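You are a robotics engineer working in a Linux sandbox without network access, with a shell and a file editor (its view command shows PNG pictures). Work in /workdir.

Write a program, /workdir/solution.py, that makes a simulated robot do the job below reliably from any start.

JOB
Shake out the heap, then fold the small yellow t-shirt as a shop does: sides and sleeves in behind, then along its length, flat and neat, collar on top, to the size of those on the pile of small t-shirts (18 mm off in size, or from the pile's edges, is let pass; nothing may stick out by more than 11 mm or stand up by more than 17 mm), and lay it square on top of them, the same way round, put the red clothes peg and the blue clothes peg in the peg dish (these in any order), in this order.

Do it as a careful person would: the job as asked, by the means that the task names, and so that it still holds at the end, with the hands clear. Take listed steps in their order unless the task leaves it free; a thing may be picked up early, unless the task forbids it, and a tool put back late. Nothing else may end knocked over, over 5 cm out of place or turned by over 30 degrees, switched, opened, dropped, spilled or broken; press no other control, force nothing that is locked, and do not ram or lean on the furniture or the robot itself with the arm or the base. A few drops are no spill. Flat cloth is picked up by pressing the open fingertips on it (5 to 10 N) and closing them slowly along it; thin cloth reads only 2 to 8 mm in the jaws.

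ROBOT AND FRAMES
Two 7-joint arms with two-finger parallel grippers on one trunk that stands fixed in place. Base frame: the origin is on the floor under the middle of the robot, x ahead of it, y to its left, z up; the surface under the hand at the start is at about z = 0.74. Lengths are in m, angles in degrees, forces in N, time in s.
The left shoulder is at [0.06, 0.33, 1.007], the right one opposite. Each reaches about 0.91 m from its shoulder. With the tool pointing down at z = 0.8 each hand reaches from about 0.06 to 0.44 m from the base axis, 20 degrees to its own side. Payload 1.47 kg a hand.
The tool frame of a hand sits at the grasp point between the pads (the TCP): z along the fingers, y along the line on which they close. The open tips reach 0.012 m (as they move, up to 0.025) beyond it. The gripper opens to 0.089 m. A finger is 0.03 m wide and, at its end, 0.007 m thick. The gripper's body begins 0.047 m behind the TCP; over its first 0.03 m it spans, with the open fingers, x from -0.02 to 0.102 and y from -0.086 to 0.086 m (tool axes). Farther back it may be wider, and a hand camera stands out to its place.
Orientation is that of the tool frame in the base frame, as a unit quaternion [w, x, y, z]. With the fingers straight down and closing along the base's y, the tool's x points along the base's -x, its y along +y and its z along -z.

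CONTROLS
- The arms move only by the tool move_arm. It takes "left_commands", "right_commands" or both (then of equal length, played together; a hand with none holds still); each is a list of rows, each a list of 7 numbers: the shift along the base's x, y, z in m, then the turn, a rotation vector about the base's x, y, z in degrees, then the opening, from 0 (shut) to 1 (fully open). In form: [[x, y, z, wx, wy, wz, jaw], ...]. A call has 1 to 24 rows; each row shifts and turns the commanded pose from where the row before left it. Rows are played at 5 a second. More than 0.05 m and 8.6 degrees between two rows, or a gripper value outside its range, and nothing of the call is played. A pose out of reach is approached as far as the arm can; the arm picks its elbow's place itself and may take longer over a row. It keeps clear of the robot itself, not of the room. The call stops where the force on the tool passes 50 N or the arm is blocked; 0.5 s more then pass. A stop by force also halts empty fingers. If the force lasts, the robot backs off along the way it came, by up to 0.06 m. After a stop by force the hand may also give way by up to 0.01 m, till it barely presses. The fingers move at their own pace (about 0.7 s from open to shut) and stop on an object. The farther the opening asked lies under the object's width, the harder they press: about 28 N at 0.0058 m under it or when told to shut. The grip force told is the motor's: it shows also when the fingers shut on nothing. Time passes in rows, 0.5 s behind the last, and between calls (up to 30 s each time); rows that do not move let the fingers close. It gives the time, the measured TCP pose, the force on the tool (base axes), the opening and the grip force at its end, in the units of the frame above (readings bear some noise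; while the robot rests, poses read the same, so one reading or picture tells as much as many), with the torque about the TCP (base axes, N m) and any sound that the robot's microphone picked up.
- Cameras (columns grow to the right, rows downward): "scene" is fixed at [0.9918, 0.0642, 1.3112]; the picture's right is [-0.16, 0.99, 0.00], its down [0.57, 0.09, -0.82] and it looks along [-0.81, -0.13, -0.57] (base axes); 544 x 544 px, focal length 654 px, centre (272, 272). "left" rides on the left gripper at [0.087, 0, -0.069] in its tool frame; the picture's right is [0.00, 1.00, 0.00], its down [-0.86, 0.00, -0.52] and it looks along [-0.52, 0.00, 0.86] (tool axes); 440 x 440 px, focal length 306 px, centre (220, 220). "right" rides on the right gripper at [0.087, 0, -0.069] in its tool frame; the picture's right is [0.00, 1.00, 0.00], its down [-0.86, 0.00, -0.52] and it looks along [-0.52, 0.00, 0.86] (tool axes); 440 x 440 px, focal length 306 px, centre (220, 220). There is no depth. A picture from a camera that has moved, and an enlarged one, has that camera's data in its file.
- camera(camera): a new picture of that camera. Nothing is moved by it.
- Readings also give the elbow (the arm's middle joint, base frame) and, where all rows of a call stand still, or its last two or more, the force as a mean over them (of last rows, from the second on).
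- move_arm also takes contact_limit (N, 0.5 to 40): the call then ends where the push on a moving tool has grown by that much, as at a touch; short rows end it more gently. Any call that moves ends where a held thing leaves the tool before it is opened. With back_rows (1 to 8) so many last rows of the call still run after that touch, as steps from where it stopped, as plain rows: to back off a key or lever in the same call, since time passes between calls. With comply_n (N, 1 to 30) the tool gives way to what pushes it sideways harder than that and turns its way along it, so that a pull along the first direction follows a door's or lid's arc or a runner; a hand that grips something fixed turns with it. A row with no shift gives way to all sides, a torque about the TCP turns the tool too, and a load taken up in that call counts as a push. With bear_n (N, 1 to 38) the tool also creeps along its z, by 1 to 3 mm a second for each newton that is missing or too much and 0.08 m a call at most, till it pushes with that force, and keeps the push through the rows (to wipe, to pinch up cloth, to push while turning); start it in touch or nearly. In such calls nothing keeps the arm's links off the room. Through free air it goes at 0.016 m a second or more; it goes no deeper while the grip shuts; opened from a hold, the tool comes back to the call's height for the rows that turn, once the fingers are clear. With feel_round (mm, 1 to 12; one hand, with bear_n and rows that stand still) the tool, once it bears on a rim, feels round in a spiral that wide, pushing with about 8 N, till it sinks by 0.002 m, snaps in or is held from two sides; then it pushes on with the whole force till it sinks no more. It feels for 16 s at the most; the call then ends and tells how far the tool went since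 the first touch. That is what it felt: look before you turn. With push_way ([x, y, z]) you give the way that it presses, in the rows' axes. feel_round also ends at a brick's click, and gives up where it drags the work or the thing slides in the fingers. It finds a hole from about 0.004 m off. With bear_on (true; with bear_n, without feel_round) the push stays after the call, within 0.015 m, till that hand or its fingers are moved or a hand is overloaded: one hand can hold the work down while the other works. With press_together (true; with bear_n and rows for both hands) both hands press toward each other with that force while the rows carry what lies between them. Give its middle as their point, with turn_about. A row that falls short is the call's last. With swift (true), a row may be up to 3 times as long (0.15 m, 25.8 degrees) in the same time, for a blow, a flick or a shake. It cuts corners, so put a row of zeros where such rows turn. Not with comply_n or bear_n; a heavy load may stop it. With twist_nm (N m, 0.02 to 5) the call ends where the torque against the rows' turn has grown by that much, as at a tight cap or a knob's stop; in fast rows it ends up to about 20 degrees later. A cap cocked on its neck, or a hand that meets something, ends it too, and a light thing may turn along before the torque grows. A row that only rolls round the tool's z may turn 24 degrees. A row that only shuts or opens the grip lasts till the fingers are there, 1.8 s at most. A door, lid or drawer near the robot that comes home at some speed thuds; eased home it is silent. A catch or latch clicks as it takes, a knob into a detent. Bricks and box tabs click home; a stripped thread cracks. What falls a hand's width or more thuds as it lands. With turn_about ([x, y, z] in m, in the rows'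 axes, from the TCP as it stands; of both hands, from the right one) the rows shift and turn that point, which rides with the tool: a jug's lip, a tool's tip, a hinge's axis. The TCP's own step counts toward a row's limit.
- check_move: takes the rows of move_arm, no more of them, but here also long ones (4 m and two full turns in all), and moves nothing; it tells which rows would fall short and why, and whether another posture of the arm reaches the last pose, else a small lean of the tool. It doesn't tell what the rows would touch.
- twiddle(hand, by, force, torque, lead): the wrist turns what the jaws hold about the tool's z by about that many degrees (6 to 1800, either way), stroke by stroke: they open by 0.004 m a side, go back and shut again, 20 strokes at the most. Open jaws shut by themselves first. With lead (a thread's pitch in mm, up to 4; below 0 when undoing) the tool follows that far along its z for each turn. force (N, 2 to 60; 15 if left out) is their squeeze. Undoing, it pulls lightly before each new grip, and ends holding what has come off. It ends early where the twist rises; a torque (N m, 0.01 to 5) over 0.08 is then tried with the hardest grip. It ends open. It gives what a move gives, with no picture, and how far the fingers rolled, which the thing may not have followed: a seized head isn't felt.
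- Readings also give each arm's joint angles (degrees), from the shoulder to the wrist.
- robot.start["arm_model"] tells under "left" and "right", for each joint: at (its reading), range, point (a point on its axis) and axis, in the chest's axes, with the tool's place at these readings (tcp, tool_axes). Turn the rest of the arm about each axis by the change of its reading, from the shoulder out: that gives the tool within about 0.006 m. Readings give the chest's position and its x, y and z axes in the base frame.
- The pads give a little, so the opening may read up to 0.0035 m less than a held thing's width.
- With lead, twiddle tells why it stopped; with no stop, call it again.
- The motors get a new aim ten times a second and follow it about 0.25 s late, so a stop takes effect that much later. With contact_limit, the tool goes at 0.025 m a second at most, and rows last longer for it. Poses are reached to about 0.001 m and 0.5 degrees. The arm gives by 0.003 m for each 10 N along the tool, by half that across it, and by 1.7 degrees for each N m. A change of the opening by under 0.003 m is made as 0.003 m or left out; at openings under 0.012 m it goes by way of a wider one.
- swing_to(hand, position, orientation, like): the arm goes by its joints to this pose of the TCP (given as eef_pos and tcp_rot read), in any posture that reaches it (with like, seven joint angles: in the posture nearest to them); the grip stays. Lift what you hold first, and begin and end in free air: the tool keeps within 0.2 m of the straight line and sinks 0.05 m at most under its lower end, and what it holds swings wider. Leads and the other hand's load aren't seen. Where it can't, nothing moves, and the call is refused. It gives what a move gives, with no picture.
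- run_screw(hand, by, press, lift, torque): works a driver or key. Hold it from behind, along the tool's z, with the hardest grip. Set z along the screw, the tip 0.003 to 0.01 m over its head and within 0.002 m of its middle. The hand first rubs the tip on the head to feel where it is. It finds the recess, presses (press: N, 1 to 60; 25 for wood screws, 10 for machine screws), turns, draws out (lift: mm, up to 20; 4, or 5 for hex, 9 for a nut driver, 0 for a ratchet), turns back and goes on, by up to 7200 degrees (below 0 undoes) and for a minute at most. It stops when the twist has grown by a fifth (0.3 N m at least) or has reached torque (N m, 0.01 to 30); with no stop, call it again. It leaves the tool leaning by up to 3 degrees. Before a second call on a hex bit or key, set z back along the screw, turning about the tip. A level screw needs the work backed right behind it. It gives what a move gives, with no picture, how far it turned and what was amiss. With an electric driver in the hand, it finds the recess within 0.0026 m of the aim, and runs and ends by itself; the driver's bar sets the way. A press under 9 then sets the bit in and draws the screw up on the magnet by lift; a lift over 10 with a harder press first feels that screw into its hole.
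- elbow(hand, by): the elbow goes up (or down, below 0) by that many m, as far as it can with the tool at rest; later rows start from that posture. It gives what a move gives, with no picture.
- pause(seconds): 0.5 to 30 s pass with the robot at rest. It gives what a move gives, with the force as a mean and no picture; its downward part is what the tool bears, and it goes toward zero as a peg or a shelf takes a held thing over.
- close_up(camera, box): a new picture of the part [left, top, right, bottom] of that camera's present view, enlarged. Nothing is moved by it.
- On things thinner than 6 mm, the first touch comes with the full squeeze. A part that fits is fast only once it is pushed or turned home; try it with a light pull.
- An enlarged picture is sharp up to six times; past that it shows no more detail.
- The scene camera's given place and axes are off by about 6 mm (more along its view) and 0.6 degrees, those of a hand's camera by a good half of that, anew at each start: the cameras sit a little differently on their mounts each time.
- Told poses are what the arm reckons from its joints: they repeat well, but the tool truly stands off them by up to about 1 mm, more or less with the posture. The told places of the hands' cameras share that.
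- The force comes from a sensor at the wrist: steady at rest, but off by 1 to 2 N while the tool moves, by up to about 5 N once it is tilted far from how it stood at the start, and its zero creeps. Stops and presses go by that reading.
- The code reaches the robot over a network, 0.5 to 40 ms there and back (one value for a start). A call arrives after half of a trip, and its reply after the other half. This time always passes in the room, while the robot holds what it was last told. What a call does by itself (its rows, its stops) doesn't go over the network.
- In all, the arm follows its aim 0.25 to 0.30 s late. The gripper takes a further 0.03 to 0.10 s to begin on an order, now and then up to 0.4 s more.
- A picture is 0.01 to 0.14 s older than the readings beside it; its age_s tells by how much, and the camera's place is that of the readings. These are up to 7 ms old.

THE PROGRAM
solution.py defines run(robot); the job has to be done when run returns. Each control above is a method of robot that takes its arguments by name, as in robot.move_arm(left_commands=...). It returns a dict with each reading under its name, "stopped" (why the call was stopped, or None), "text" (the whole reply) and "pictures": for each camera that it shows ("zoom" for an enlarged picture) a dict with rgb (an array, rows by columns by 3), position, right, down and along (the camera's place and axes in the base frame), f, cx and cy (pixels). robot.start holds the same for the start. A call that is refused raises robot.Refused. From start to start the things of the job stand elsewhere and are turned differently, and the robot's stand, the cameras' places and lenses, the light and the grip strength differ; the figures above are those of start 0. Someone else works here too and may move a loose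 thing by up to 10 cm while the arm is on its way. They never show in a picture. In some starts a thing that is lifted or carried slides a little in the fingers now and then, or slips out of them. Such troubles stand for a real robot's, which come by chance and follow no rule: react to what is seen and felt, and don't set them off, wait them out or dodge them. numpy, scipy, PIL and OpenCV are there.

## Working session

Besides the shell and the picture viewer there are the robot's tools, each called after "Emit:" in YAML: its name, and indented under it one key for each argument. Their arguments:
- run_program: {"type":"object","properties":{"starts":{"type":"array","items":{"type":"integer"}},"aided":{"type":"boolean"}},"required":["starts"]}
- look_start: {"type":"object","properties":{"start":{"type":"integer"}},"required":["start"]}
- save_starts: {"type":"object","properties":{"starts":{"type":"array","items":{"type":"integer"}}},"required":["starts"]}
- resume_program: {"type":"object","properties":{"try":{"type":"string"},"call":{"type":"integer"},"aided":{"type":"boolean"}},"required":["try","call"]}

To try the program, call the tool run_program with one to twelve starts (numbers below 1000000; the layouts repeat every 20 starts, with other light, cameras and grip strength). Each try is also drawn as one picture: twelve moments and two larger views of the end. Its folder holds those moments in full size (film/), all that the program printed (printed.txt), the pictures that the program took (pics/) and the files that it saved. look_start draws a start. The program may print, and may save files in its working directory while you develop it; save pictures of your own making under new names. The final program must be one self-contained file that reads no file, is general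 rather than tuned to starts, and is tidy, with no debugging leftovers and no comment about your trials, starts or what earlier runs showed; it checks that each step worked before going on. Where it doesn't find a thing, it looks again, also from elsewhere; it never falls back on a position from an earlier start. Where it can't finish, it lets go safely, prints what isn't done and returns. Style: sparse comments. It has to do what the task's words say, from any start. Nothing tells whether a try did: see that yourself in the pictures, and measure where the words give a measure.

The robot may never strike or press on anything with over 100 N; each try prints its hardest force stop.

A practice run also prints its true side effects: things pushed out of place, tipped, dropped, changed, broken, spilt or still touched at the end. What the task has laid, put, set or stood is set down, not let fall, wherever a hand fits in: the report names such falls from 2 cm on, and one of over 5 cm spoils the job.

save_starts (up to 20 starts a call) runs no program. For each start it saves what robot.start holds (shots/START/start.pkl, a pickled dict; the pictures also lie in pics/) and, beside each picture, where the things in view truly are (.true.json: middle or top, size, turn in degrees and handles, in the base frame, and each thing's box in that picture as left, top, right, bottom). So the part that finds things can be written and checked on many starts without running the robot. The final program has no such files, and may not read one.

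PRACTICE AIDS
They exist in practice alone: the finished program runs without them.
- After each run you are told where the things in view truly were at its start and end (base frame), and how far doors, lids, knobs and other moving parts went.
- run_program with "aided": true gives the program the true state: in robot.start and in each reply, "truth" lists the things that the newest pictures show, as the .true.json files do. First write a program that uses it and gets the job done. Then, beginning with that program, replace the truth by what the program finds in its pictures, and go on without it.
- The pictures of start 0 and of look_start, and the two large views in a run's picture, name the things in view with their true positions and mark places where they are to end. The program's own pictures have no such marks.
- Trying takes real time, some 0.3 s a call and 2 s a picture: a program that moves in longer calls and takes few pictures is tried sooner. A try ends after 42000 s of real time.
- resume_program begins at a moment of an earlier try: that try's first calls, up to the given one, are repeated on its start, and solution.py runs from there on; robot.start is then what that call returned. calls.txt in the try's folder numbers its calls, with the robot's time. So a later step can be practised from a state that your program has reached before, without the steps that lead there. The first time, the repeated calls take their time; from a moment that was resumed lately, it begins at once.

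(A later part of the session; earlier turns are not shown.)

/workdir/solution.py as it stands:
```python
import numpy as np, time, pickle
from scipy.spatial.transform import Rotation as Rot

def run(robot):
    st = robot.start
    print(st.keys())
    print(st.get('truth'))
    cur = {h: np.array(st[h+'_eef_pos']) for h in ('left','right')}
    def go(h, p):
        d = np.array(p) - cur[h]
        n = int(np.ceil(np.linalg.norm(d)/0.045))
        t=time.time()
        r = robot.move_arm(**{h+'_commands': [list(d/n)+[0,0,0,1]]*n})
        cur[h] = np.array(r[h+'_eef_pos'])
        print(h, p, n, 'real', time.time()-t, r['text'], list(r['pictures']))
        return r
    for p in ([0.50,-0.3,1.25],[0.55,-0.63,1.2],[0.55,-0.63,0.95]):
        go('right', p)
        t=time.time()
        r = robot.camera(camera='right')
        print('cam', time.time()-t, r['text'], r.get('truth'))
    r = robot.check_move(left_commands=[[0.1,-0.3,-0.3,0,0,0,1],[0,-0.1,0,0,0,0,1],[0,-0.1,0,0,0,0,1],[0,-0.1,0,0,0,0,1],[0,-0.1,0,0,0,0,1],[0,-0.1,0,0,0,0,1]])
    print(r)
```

View /workdir/runs/002_start0/film.png

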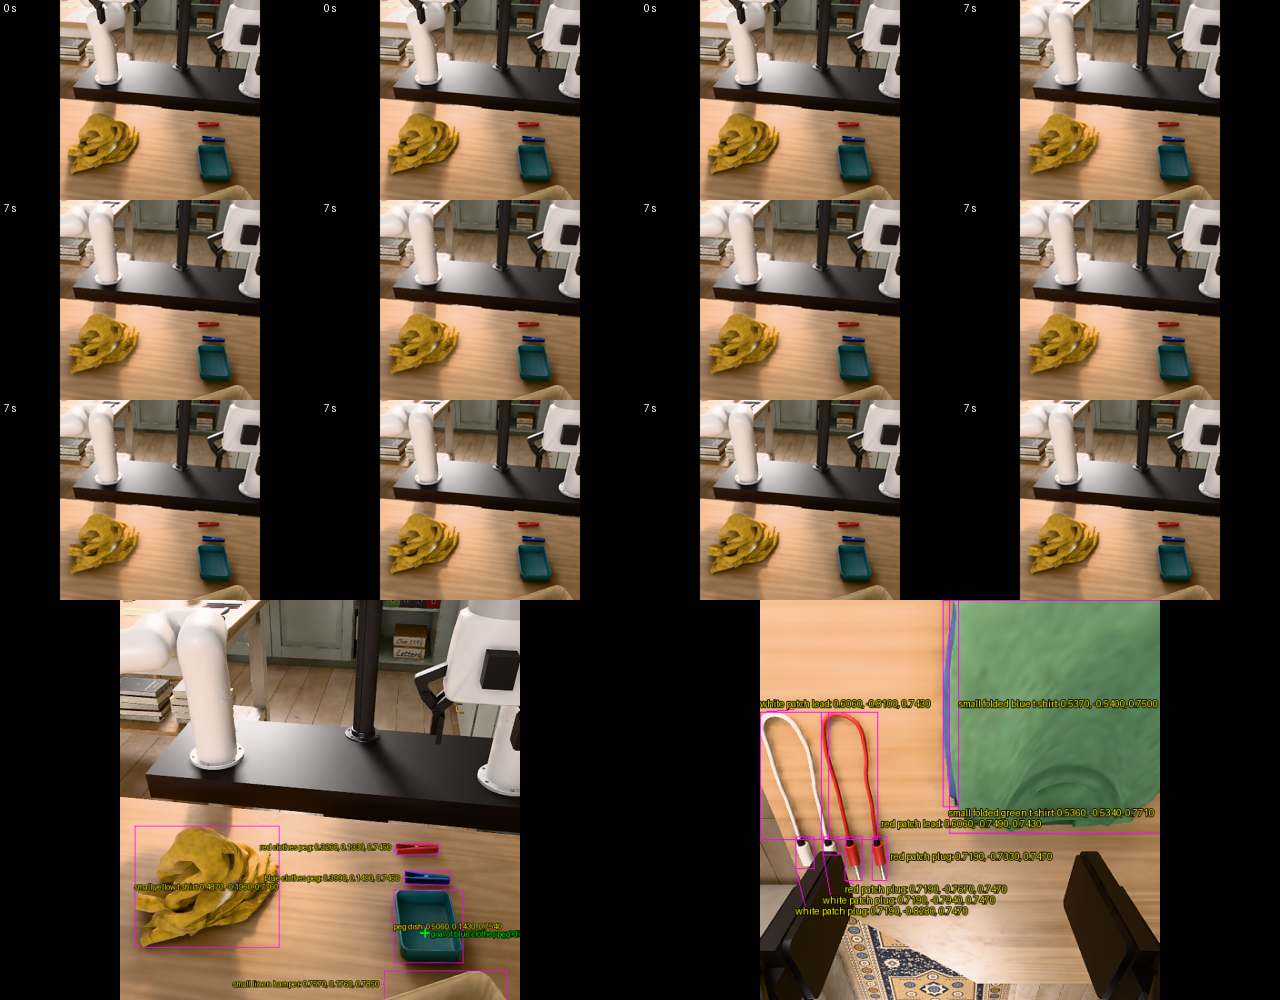

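```bash
cd /workdir; python3 -c "
import cv2,numpy as np
ims=[cv2.resize(cv2.imread(f'runs/002_start0/pics/{n}_right.png'),None,fx=1.5,fy=1.5,interpolation=cv2.INTER_CUBIC) for n in ('002','004','007')]
cv2.imwrite('w/a.png',np.hstack(ims))"; cat runs/002_start0/pics/00[247]_right.json
```

```text
{"position": [0.4131, -0.3009, 1.3189], "right": [-0.0, 1.0, 0.004], "down": [0.8576, -0.002, 0.5143], "along": [0.5143, 0.0035, -0.8576], "f": 305.9, "cx": 220.0, "cy": 220.0, "age_s": 0.132}{"position": [0.4483, -0.5327, 1.2825], "right": [-0.0001, 1.0, 0.0025], "down": [0.8559, -0.0012, 0.5172], "along": [0.5172, 0.0022, -0.8559], "f": 305.9, "cx": 220.0, "cy": 220.0, "age_s": 0.133}{"position": [0.4628, -0.6287, 1.0188], "right": [-0.0008, 1.0, 0.0013], "down": [0.8559, 0.0001, 0.5172], "along": [0.5172, 0.0015, -0.8559], "f": 305.9, "cx": 220.0, "cy": 220.0, "age_s": 0.13}
```

View /workdir/w/a.png

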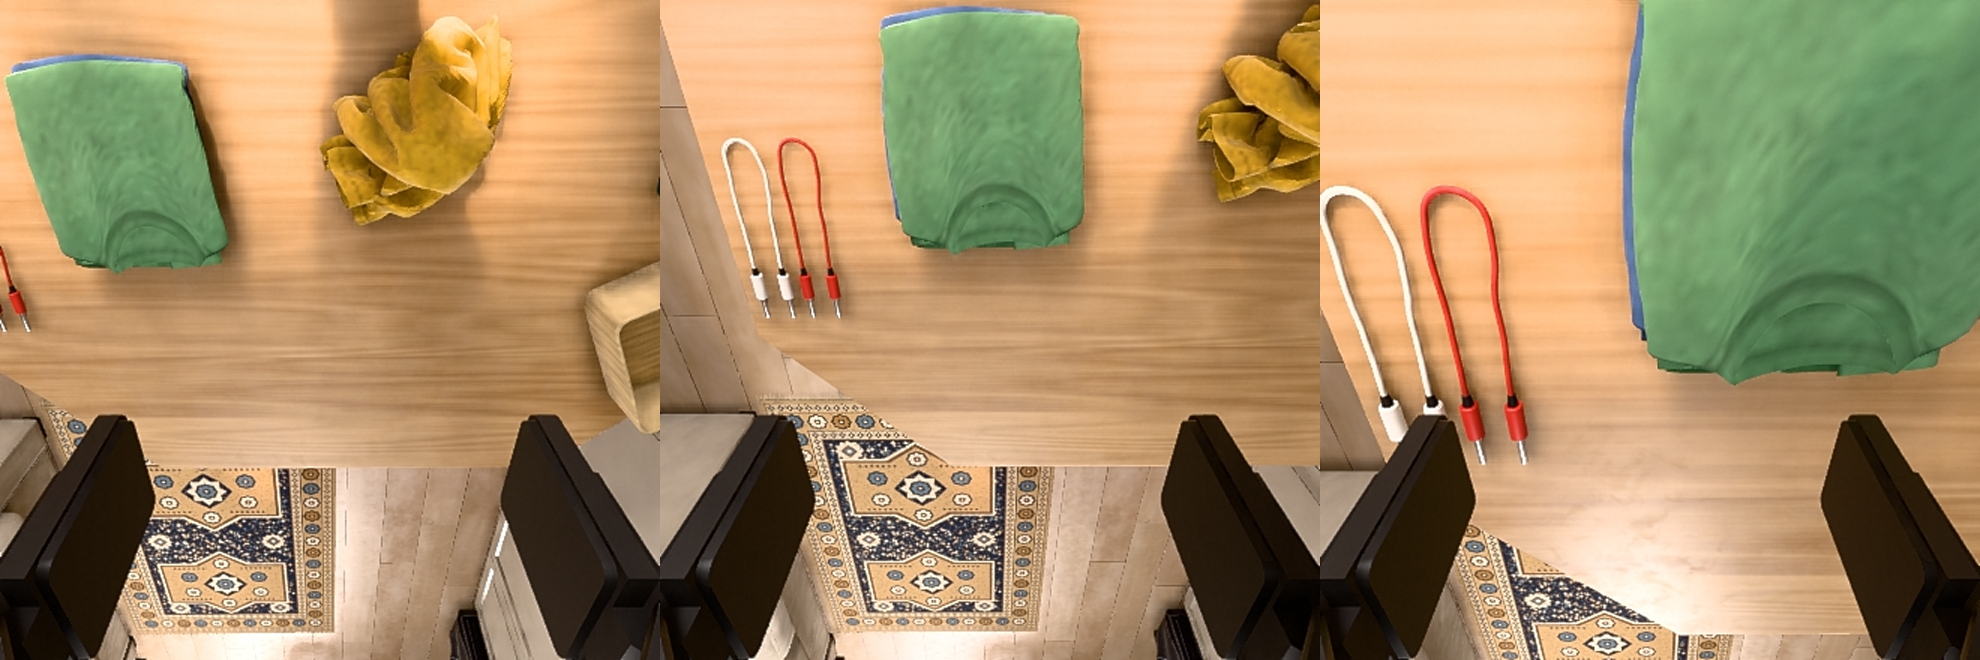

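```bash
cd /workdir; python3 -c "import mujoco; print(mujoco.__version__)"; lscpu | grep -E "Model name|Flags" | cut -c1-400; cat > w/util.py <<'EOF'
import numpy as np, cv2, json, pickle, glob, os
def load(path):
    p=json.load(open(path.replace('.png','.json')))
    p={k:(np.array(v) if isinstance(v,list) else v) for k,v in p.items()}
    p['rgb']=cv2.imread(path)[:,:,::-1].copy()
    return p
def project(p,P):
    d=np.asarray(P,float)-p['position']
    z=d@p['along']
    return np.stack([p['cx']+p['f']*(d@p['right'])/z,p['cy']+p['f']*(d@p['down'])/z],-1),z
def ortho(p,x0,x1,y0,y1,res=0.002,z=0.74):
    xs=np.arange(x1,x0,-res); ys=np.arange(y1,y0,-res)
    X,Y=np.meshgrid(xs,ys,indexing='ij')
    uv,d=project(p,np.stack([X,Y,np.full_like(X,z)],-1))
    uv[d<0.02]=-10
    return cv2.remap(p['rgb'],(uv[...,0]-0.5).astype('f4'),(uv[...,1]-0.5).astype('f4'),cv2.INTER_CUBIC)
def grid(im,x0,x1,y0,y1,res):
    im=im.copy()
    for x in np.arange(np.ceil(x0*10)/10,x1,0.1):
        r=int((x1-x)/res); cv2.line(im,(0,r),(8,r),(0,255,255),1); cv2.putText(im,f'{x:.1f}',(10,r+4),0,0.4,(0,255,255),1)
        for y in np.arange(np.ceil(y0*10)/10,y1,0.1):
            cv2.circle(im,(int((y1-y)/res),r),1,(0,255,255),-1)
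    for y in np.arange(np.ceil(y0*10)/10,y1,0.1):
        c=int((y1-y)/res); cv2.putText(im,f'{y:.1f}',(c-12,12),0,0.4,(0,255,255),1)
    return im
def save(n,im): cv2.imwrite(n,np.ascontiguousarray(im[:,:,::-1]))
EOF
python3 -c "
import sys; sys.path.insert(0,'w')
from util import *
out=[]
for i,extra in ((0,['runs/002_start0/pics/004_right.png','runs/002_start0/pics/002_right.png']),(5,[])):
    acc=None
    for f in extra+[f'shots/{i}/pics/000_{c}.png' for c in ('right','left','scene')]:
        im=ortho(load(f),0,1.2,-1.0,0.5,0.0017)
        if acc is None: acc=im
        else:
            m=acc.max(2)<45; acc[m]=im[m]
    out.append(grid(acc,0,1.2,-1,0.5,0.0017))
save('w/a.png',np.hstack(out))
"
```

```text
3.10.0bash: lscpu: command not found
```

View /workdir/w/a.png

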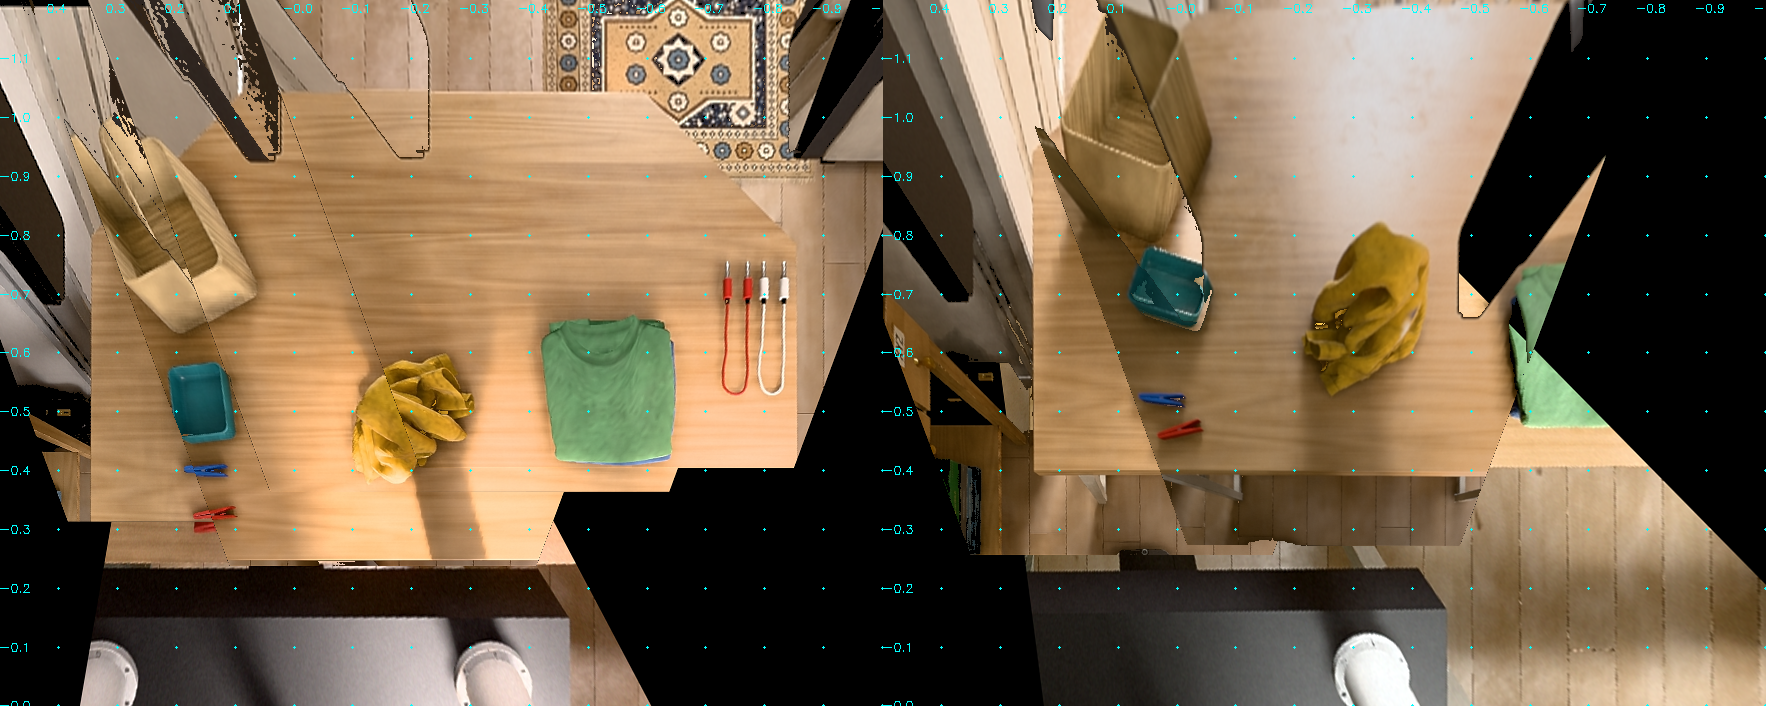

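```bash
cd /workdir; cat > w/kin.py <<'EOF'
import numpy as np, pickle
from scipy.spatial.transform import Rotation as Rot
def rod(a,t):
    K=np.array([[0,-a[2],a[1]],[a[2],0,-a[0]],[-a[1],a[0],0]])
    return np.eye(3)+np.sin(t)*K+(1-np.cos(t))*K@K
class Kin:
    def __init__(s,m,chest=(0,0,1.007)):
        s.at=np.radians(m['at']); s.rng=np.radians(m['range']); s.pt=np.array(m['point'])+chest
        s.ax=np.array(m['axis']); s.ax/=np.linalg.norm(s.ax,axis=1)[:,None]
        s.tcp=np.array(m['tcp'])+chest; s.R=np.array(m['tool_axes']).T
    def fk(s,q):
        R=np.eye(3); t=np.zeros(3); P=[];A=[]
        for i in range(7):
            p=R@s.pt[i]+t; a=R@s.ax[i]; P.append(p);A.append(a)
            Q=rod(a,q[i]-s.at[i]); R=Q@R; t=Q@(t-p)+p
        return R@s.tcp+t,R@s.R,np.array(P),np.array(A)
    def ik(s,p,R,q,n=60):
        q=q.copy()
        for _ in range(n):
            x,M,P,A=s.fk(q)
            e=np.r_[p-x,0.3*Rot.from_matrix(R@M.T).as_rotvec()]
            if np.linalg.norm(e)<5e-4: break
            J=np.vstack([np.cross(A,x-P).T,0.3*A.T])
            d=J.T@np.linalg.solve(J@J.T+0.002*np.eye(6),e)
            q=np.clip(q+d*min(1,0.3/np.abs(d).max()),s.rng[:,0],s.rng[:,1])
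        return q,np.linalg.norm(e)
if __name__=='__main__':
    st=pickle.load(open('/workdir/shots/0/start.pkl','rb'))
    np.set_printoptions(precision=3,suppress=True,linewidth=150)
    for h in ('left','right'):
        k=Kin(st['arm_model'][h])
        print(h,k.fk(np.zeros(7)))
    k=Kin(st['arm_model']['right'])
    print(k.fk(np.radians([104.8, -94.5, -55.5, 86.9, -97.5, 124.0, -172.1]))[:2])
    R0=np.diag([-1.,1,-1])
    for z in (0.745,0.9,1.1,1.2,1.3,1.4,1.5):
        row=[]
        for tilt in (0,15,30,45,60,90):
            R=Rot.from_rotvec([0,-np.radians(tilt),0]).as_matrix()@R0
            q=k.at; best=0
            for r in np.arange(0.35,1.0,0.01):
                q,e=k.ik(np.array([0.06+r,-0.33,z]),R,q)
                if e<1e-3: best=r
            row.append(best)
        print(z,np.array(row))
EOF
python3 w/kin.py
```

```text
left (array([-0.041,  0.33 ,  1.889]), array([[-1.,  0., -0.],
       [-0., -1.,  0.],
       [-0.,  0.,  1.]]), array([[ 0.06 ,  0.33 ,  1.007],
       [ 0.06 ,  0.33 ,  1.007],
       [ 0.06 ,  0.33 ,  1.3  ],
       [ 0.112,  0.33 ,  1.3  ],
       [ 0.035,  0.33 ,  1.643],
       [ 0.035,  0.33 ,  1.643],
       [-0.041,  0.33 ,  1.739]]), array([[ 0.,  0., -1.],
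       [-0.,  1.,  0.],
       [ 0.,  0., -1.],
       [ 0.,  1., -0.],
       [-0., -0., -1.],
       [-0.,  1., -0.],
       [ 0., -0., -1.]]))
right (array([-0.041, -0.33 ,  1.889]), array([[-1.,  0.,  0.],
       [-0., -1.,  0.],
       [ 0.,  0.,  1.]]), array([[ 0.06 , -0.33 ,  1.007],
       [ 0.06 , -0.33 ,  1.007],
       [ 0.06 , -0.33 ,  1.3  ],
       [ 0.112, -0.33 ,  1.3  ],
       [ 0.035, -0.33 ,  1.643],
       [ 0.035, -0.33 ,  1.643],
       [-0.041, -0.33 ,  1.739]]), array([[ 0.,  0.,  1.],
       [-0.,  1.,  0.],
       [ 0.,  0.,  1.],
       [-0.,  1., -0.],
       [ 0.,  0.,  1.],
       [-0.,  1., -0.],
       [ 0.,  0.,  1.]]))
(array([ 0.55 , -0.629,  0.95 ]), array([[-1.   , -0.002,  0.   ],
       [-0.002,  1.   ,  0.001],
       [-0.   ,  0.001, -1.   ]]))
0.745 [0.72 0.78 0.83 0.86 0.86 0.  ]
0.9 [0.7  0.77 0.83 0.87 0.89 0.89]
1.1 [0.62 0.7  0.78 0.84 0.88 0.89]
1.2 [0.55 0.63 0.72 0.79 0.84 0.88]
1.3 [0.36 0.45 0.63 0.72 0.79 0.85]
1.4 [0.   0.   0.5  0.62 0.71 0.81]
1.5 [0.   0.   0.   0.41 0.59 0.74]
```

```bash
cd /workdir; cat > w/lib0.py <<'EOF'
import numpy as np, time, cv2
from scipy.spatial.transform import Rotation as Rot
np.set_printoptions(precision=3, suppress=True, linewidth=170)
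DOWN = Rot.from_matrix(np.diag([-1., 1, -1]))
HANDS = ('left', 'right')

def ori(yaw=0., lean=0., toward=0.):
    t = np.radians(toward)
    return Rot.from_rotvec(np.radians(lean) * np.array([np.sin(t), -np.cos(t), 0])) * Rot.from_euler('z', yaw, degrees=True) * DOWN

class Bot:
    def __init__(s, robot):
        s.robot = robot
        s.r = robot.start
        s.jaw = {h: (1. if s.r[h + '_width'] > 0.02 else 0.) for h in HANDS}
        s.t0 = time.time()
        s.truth = s.r.get('truth')
    def pos(s, h): return np.array(s.r[h + '_eef_pos'])
    def rot(s, h): return Rot.from_quat(np.roll(s.r[h + '_tcp_rot'], -1))
    def log(s, tag=''):
        r = s.r
        print(f"[{r['time_s']:.1f}s/{time.time()-s.t0:.0f}] {tag}", *[f"{h[0]}:{s.pos(h)} F{np.array(r[h+'_force'])} w{r[h+'_width']} g{r[h+'_gripper_force']}" for h in HANDS], r['stopped'] or '')
        for l in r['text'].split('\n'):
            k = l.split(':')[0]
            if not (k.startswith(('left_', 'right_', 'chest', 'time_s', 'truth')) or 'allow a turn' in k): print('     >', l[:300])
    def rows(s, rows, tag='', **kw):
        n = len(next(iter(rows.values())))
        for i in range(0, n, 24):
            s.r = s.robot.move_arm(**{h + '_commands': [[float(x) for x in r] for r in v[i:i + 24]] for h, v in rows.items()}, **kw)
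            s.log(tag)
            if s.r['stopped']: break
        for h, v in rows.items(): s.jaw[h] = float(v[-1][6])
        return s.r
    def move(s, step=0.045, turn=8., tag='', **kw):
        paths = {h: kw.pop(h) for h in HANDS if h in kw}
        paths = {h: (v if isinstance(v, list) else [v]) for h, v in paths.items()}
        cur = {h: (s.pos(h), s.rot(h), s.jaw[h]) for h in paths}
        rows = {h: [] for h in paths}
        for i in range(len(next(iter(paths.values())))):
            seg = {}; n = 1
            for h in paths:
                w = tuple(paths[h][i]) + (None,) * 3
                p, R, j = [c if x is None else x for x, c in zip(w, cur[h])]
                p = np.array(p, float)
                d = p - cur[h][0]; rv = (R * cur[h][1].inv()).as_rotvec(degrees=True)
                n = max(n, int(np.ceil(np.linalg.norm(d) / step - 1e-6)), int(np.ceil(np.linalg.norm(rv) / turn - 1e-6)))
                seg[h] = (d, rv, cur[h][2], j); cur[h] = (p, R, j)
            for h, (d, rv, j0, j1) in seg.items():
                rows[h] += [[*(d / n), *(rv / n), j0 + (j1 - j0) * (k + 1) / n] for k in range(n)]
        return s.rows(rows, tag, **kw)
    def grip(s, h, j, n=1, **kw):
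        hs = [h] if isinstance(h, str) else h
        return s.rows({h: [[0] * 6 + [s.jaw[h] + (j - s.jaw[h]) * (k + 1) / n] for k in range(n)] for h in hs}, 'grip', **kw)
    def look(s, cam):
        r = s.robot.camera(camera=cam)
        if r.get('truth'):
            s.truth = r['truth']
            for t in s.truth:
                if 'yellow' in t['name']: print('   truth', {k: v for k, v in t.items() if k not in ('name', 'box')})
        return r['pictures'][cam]
    def shirt(s):
        return next(t for t in s.truth if 'yellow' in t['name'])
EOF
cat > w/e1.py <<'EOF'
def run(robot):
    b = Bot(robot)
    c = np.array(b.shirt()['centre'])
    b.move(right=[([c[0], c[1], 0.92], ori(30), 0.7), ([c[0], c[1], 0.79],)])
    b.look('scene')
    b.grip('right', 0, 4)
    b.move(right=([c[0], c[1], 1.1], ori(30)), left=([0.35, 0.25, 1.1], ori(-60, 40, -60)))
    b.look('scene'); b.look('left')
    b.move(right=([c[0]+0.05, c[1], 1.4], ori(30, 65, 20)))
    b.look('scene'); b.look('left'); b.look('right')
    z=[0,0,0,0,0,0,0]
    b.rows({'right': ([[0,0,-0.12,0,0,0,0], z, [0,0,0.12,0,0,0,0], z]*3)}, swift=True)
    b.look('scene'); b.look('left')
EOF
cat w/lib0.py w/e1.py > solution.py
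```

```text
(no output)
```

Emit:
run_program:
  starts: [0]
  aided: true

```text
start 0: the program ran to its end; ended at 15 s after 13 calls; force stops 0; side effects: boat tee is still touched; picture: runs/003_start0/film.png
truly, at the start (base frame, m): small yellow t-shirt middle [0.487, -0.196, 0.776], its own corners (two of the hem, then the upper outer ends) [[0.404, -0.187, 0.742], [0.495, -0.17, 0.742], [0.505, -0.297, 0.741], [0.43, -0.122, 0.741]], the middle of its top edge [0.583, -0.26, 0.742], 17% lying open; red clothes peg middle [0.326, 0.133, 0.745], turned -81.0 degrees; peg dish top [0.506, 0.143, 0.744], turned -83.0 degrees; blue clothes peg middle [0.399, 0.149, 0.745], turned -88.0 degrees; peg dish middle [0.506, 0.143, 0.754], turned -83.0 degrees; small linen hamper middle [0.757, 0.176, 0.785], turned -62.0 degrees
truly, at the end (base frame, m): small yellow t-shirt middle [0.566, -0.18, 1.296], its own corners (two of the hem, then the upper outer ends) [[0.549, -0.25, 1.163], [0.57, -0.196, 1.275], [0.629, -0.201, 1.246], [0.529, -0.188, 1.112]], the middle of its top edge [0.662, -0.168, 1.22], 11% lying open; red clothes peg middle [0.326, 0.133, 0.745], turned -81.0 degrees; peg dish top [0.506, 0.143, 0.744], turned -83.0 degrees; blue clothes peg middle [0.399, 0.149, 0.745], turned -88.0 degrees; peg dish middle [0.506, 0.143, 0.754], turned -83.0 degrees
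206, 0.816], [0.536, -0.211, 0.741], [0.376, -0.185, 0.741]], 'lies_open': 0.14, 'neck': [0.571, -0.177, 0.745]}
   truth {'centre': [0.47, -0.196, 0.832], 'corners': [[0.582, -0.163, 0.748], [0.532, -0.134, 0.774], [0.352, -0.185, 0.749], [0.458, -0.279, 0.81]], 'top_z': 0.948, 'own_corners': [[0.413, -0.237, 0.742], [0.458, -0.206, 0.815], [0.536, -0.211, 0.741], [0.376, -0.185, 0.741]], 'lies_open': 0.14, 'neck': [0.571, -0.178, 0.745]}
[12.3s/431]  l:[0.392 0.212 1.069] F[ 0.5 -0.1  0.1] w0.0888 g0.0 r:[ 0.536 -0.195  1.399] F[ 0.1 -0.1 -0.4] w0.0092 g26.3 
     > hardest press of base, trunk or arm so far: 87 N
     > stops so far: 1
   truth {'centre': [0.57, -0.178, 1.299], 'corners': [[0.68, -0.123, 1.211], [0.553, -0.103, 1.154], [0.49, -0.231, 1.255], [0.571, -0.252, 1.195]], 'top_z': 1.447, 'own_corners': [[0.552, -0.232, 1.168], [0.58, -0.188, 1.286], [0.627, -0.197, 1.246], [0.521, -0.177, 1.114]], 'lies_open': 0.12, 'neck': [0.673, -0.167, 1.231]}
   truth {'centre': [0.569, -0.178, 1.299], 'corners': [[0.679, -0.123, 1.21], [0.552, -0.104, 1.154], [0.491, -0.232, 1.256], [0.573, -0.253, 1.195]], 'top_z': 1.447, 'own_corners': [[0.553, -0.232, 1.168], [0.58, -0.188, 1.286], [0.626, -0.197, 1.246], [0.518, -0.177, 1.115]], 'lies_open': 0.12, 'neck': [0.672, -0.167, 1.231]}
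   truth {'centre': [0.569, -0.178, 1.299], 'corners': [[0.679, -0.121, 1.21], [0.551, -0.105, 1.154], [0.491, -0.232, 1.255], [0.615, -0.232, 1.266]], 'top_z': 1.446, 'own_corners': [[0.555, -0.232, 1.168], [0.58, -0.188, 1.286], [0.627, -0.198, 1.246], [0.515, -0.178, 1.115]], 'lies_open': 0.12, 'neck': [0.673, -0.166, 1.231]}
[15.3s/548]  l:[0.392 0.212 1.069] F[ 0.6 -0.1  0.2] w0.0888 g0.1 r:[ 0.536 -0.195  1.399] F[ 0.1 -0.4 -0.4] w0.0092 g26.1 
     > hardest press of base, trunk or arm so far: 87 N
     > stops so far: 1
   truth {'centre': [0.566, -0.18, 1.296], 'corners': [[0.67, -0.153, 1.215], [0.545, -0.104, 1.196], [0.482, -0.218, 1.253], [0.565, -0.265, 1.186]], 'top_z': 1.447, 'own_corners': [[0.551, -0.251, 1.163], [0.57, -0.197, 1.275], [0.625, -0.203, 1.246], [0.526, -0.185, 1.111]], 'lies_open': 0.11, 'neck': [0.661, -0.169, 1.22]}
   truth {'centre': [0.566, -0.18, 1.296], 'corners': [[0.671, -0.153, 1.217], [0.547, -0.104, 1.196], [0.481, -0.218, 1.254], [0.562, -0.265, 1.186]], 'top_z': 1.447, 'own_corners': [[0.549, -0.251, 1.163], [0.57, -0.196, 1.275], [0.628, -0.201, 1.246], [0.528, -0.187, 1.112]], 'lies_open': 0.11, 'neck': [0.662, -0.168, 1.22]}
```

```bash
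cd /workdir; grep -v truth runs/003_start0/printed.txt; cat > w/sheet.py <<'EOF'
import sys,glob,cv2,numpy as np,os
def sheet(files,out,size=440,cols=4):
    ims=[]
    for f in files:
        im=cv2.imread(f); im=cv2.resize(im,(size,int(size*im.shape[0]/im.shape[1])),interpolation=cv2.INTER_AREA)
        c=np.zeros((size,size,3),'u1'); c[:min(size,im.shape[0])]=im[:size]
        cv2.putText(c,os.path.basename(f)[:-4],(4,16),0,0.5,(255,0,255),2); ims.append(c)
    while len(ims)%cols: ims.append(np.zeros_like(ims[0]))
    cv2.imwrite(out,np.vstack([np.hstack(ims[i:i+cols]) for i in range(0,len(ims),cols)]))
if __name__=='__main__':
    d=sys.argv[1]; lo=int(sys.argv[2]) if len(sys.argv)>2 else 1; hi=int(sys.argv[3]) if len(sys.argv)>3 else 9999
    size=int(sys.argv[4]) if len(sys.argv)>4 else 400; cols=int(sys.argv[5]) if len(sys.argv)>5 else 4
    fs=[f for f in sorted(glob.glob(d+'/pics/*.png')) if lo<=int(os.path.basename(f).split('_')[0])<=hi]
    sheet(fs,'/workdir/w/a.png',size,cols)
EOF
python3 w/sheet.py runs/003_start0
```

```text
[2.5s/26]  l:[0.429 0.173 1.032] F[0.3 0.  0. ] w0.0888 g0.2 r:[ 0.486 -0.196  0.791] F[-0.4 -0.4  2.5] w0.0624 g0.3 
[6.1s/173] grip l:[0.429 0.173 1.032] F[ 0.2 -0.2  0.1] w0.0888 g0.1 r:[ 0.487 -0.196  0.791] F[-0.3 -0.7  3. ] w0.0095 g28.1 
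[9.3s/305]  l:[0.391 0.211 1.069] F[-0.3 -1.2 -0.1] w0.0888 g0.0 r:[ 0.486 -0.197  0.937] F[ 0.  -0.4 -0.9] w0.0092 g26.5 stopped in row 7 (left hand): the arm was blocked (forearm on something outside); the commanded pose is now the measured one
     > the left forearm leant on something, up to 87 N
     > hardest press of base, trunk or arm so far: 87 N
     > stops so far: 1
     > stopped in row 7 (left hand): the arm was blocked (forearm on something outside); the commanded pose is now the measured one
[12.3s/431]  l:[0.392 0.212 1.069] F[ 0.5 -0.1  0.1] w0.0888 g0.0 r:[ 0.536 -0.195  1.399] F[ 0.1 -0.1 -0.4] w0.0092 g26.3 
     > hardest press of base, trunk or arm so far: 87 N
     > stops so far: 1
[15.3s/548]  l:[0.392 0.212 1.069] F[ 0.6 -0.1  0.2] w0.0888 g0.1 r:[ 0.536 -0.195  1.399] F[ 0.1 -0.4 -0.4] w0.0092 g26.1 
     > hardest press of base, trunk or arm so far: 87 N
     > stops so far: 1
```

View /workdir/w/a.png

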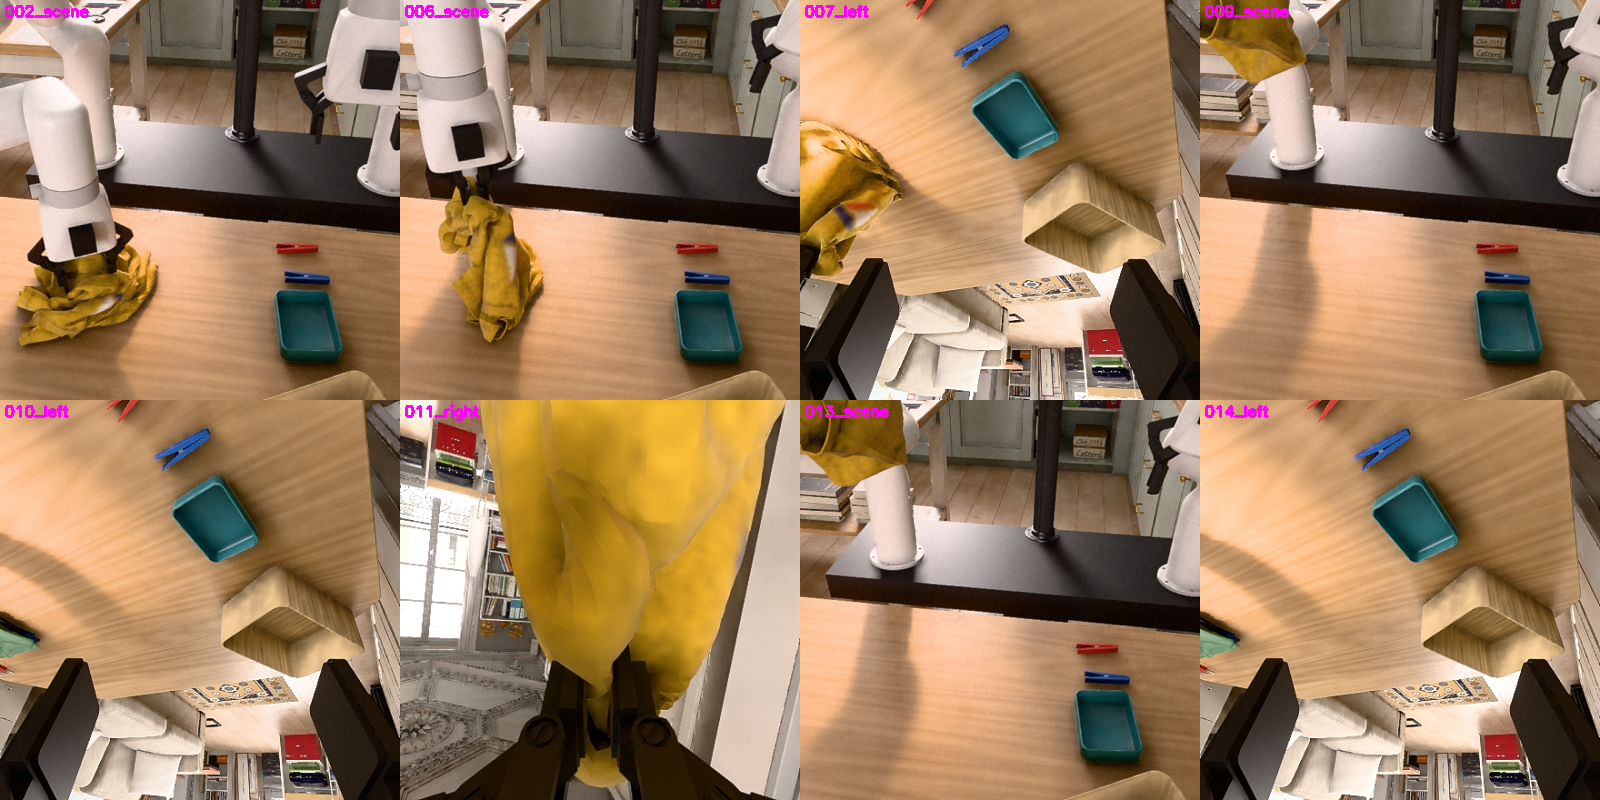

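```bash
cd /workdir; cat > w/e2.py <<'EOF'
def run(robot):
    import os
    print('begin', time.time(), os.cpu_count())
    b = Bot(robot)
    c = np.array(b.shirt()['centre'])
    b.move(right=([c[0]+0.04, c[1], 1.05], ori(0, 31, 180)))
    p = b.look('right')
    robot.close_up(camera='right', box=[110,110,330,330])
    b.move(right=([0.45, -0.1, 1.15], ori(90, 50, 90)))
    b.look('right')
    b.move(right=([0.30, -0.1, 1.15], ori(90, 50, 90)))
    b.look('right')
    print('end', time.time())
EOF
cat w/lib0.py w/e2.py > solution.py; python3 - <<'EOF'
import json
for i in (0,1):
    t=json.load(open(f'/workdir/shots/{i}/pics/000_right.true.json'))['things'][0]; print(t)
EOF
```

```text
{'name': 'small yellow t-shirt', 'centre': [0.487, -0.196, 0.776], 'corners': [[0.601, -0.257, 0.742], [0.463, -0.101, 0.747], [0.379, -0.127, 0.75], [0.506, -0.309, 0.749]], 'top_z': 0.872, 'own_corners': [[0.404, -0.187, 0.742], [0.495, -0.17, 0.742], [0.505, -0.297, 0.741], [0.43, -0.122, 0.741]], 'lies_open': 0.17, 'neck': [0.583, -0.26, 0.742], 'box': [122, 122, 254, 257]}
{'name': 'small yellow t-shirt', 'centre': [0.543, -0.314, 0.776], 'corners': [[0.651, -0.383, 0.75], [0.524, -0.201, 0.749], [0.429, -0.253, 0.742], [0.567, -0.409, 0.747]], 'top_z': 0.872, 'own_corners': [[0.626, -0.323, 0.742], [0.534, -0.34, 0.742], [0.525, -0.213, 0.741], [0.6, -0.388, 0.741]], 'lies_open': 0.17, 'neck': [0.447, -0.251, 0.742], 'box': [141, 157, 273, 294]}
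```

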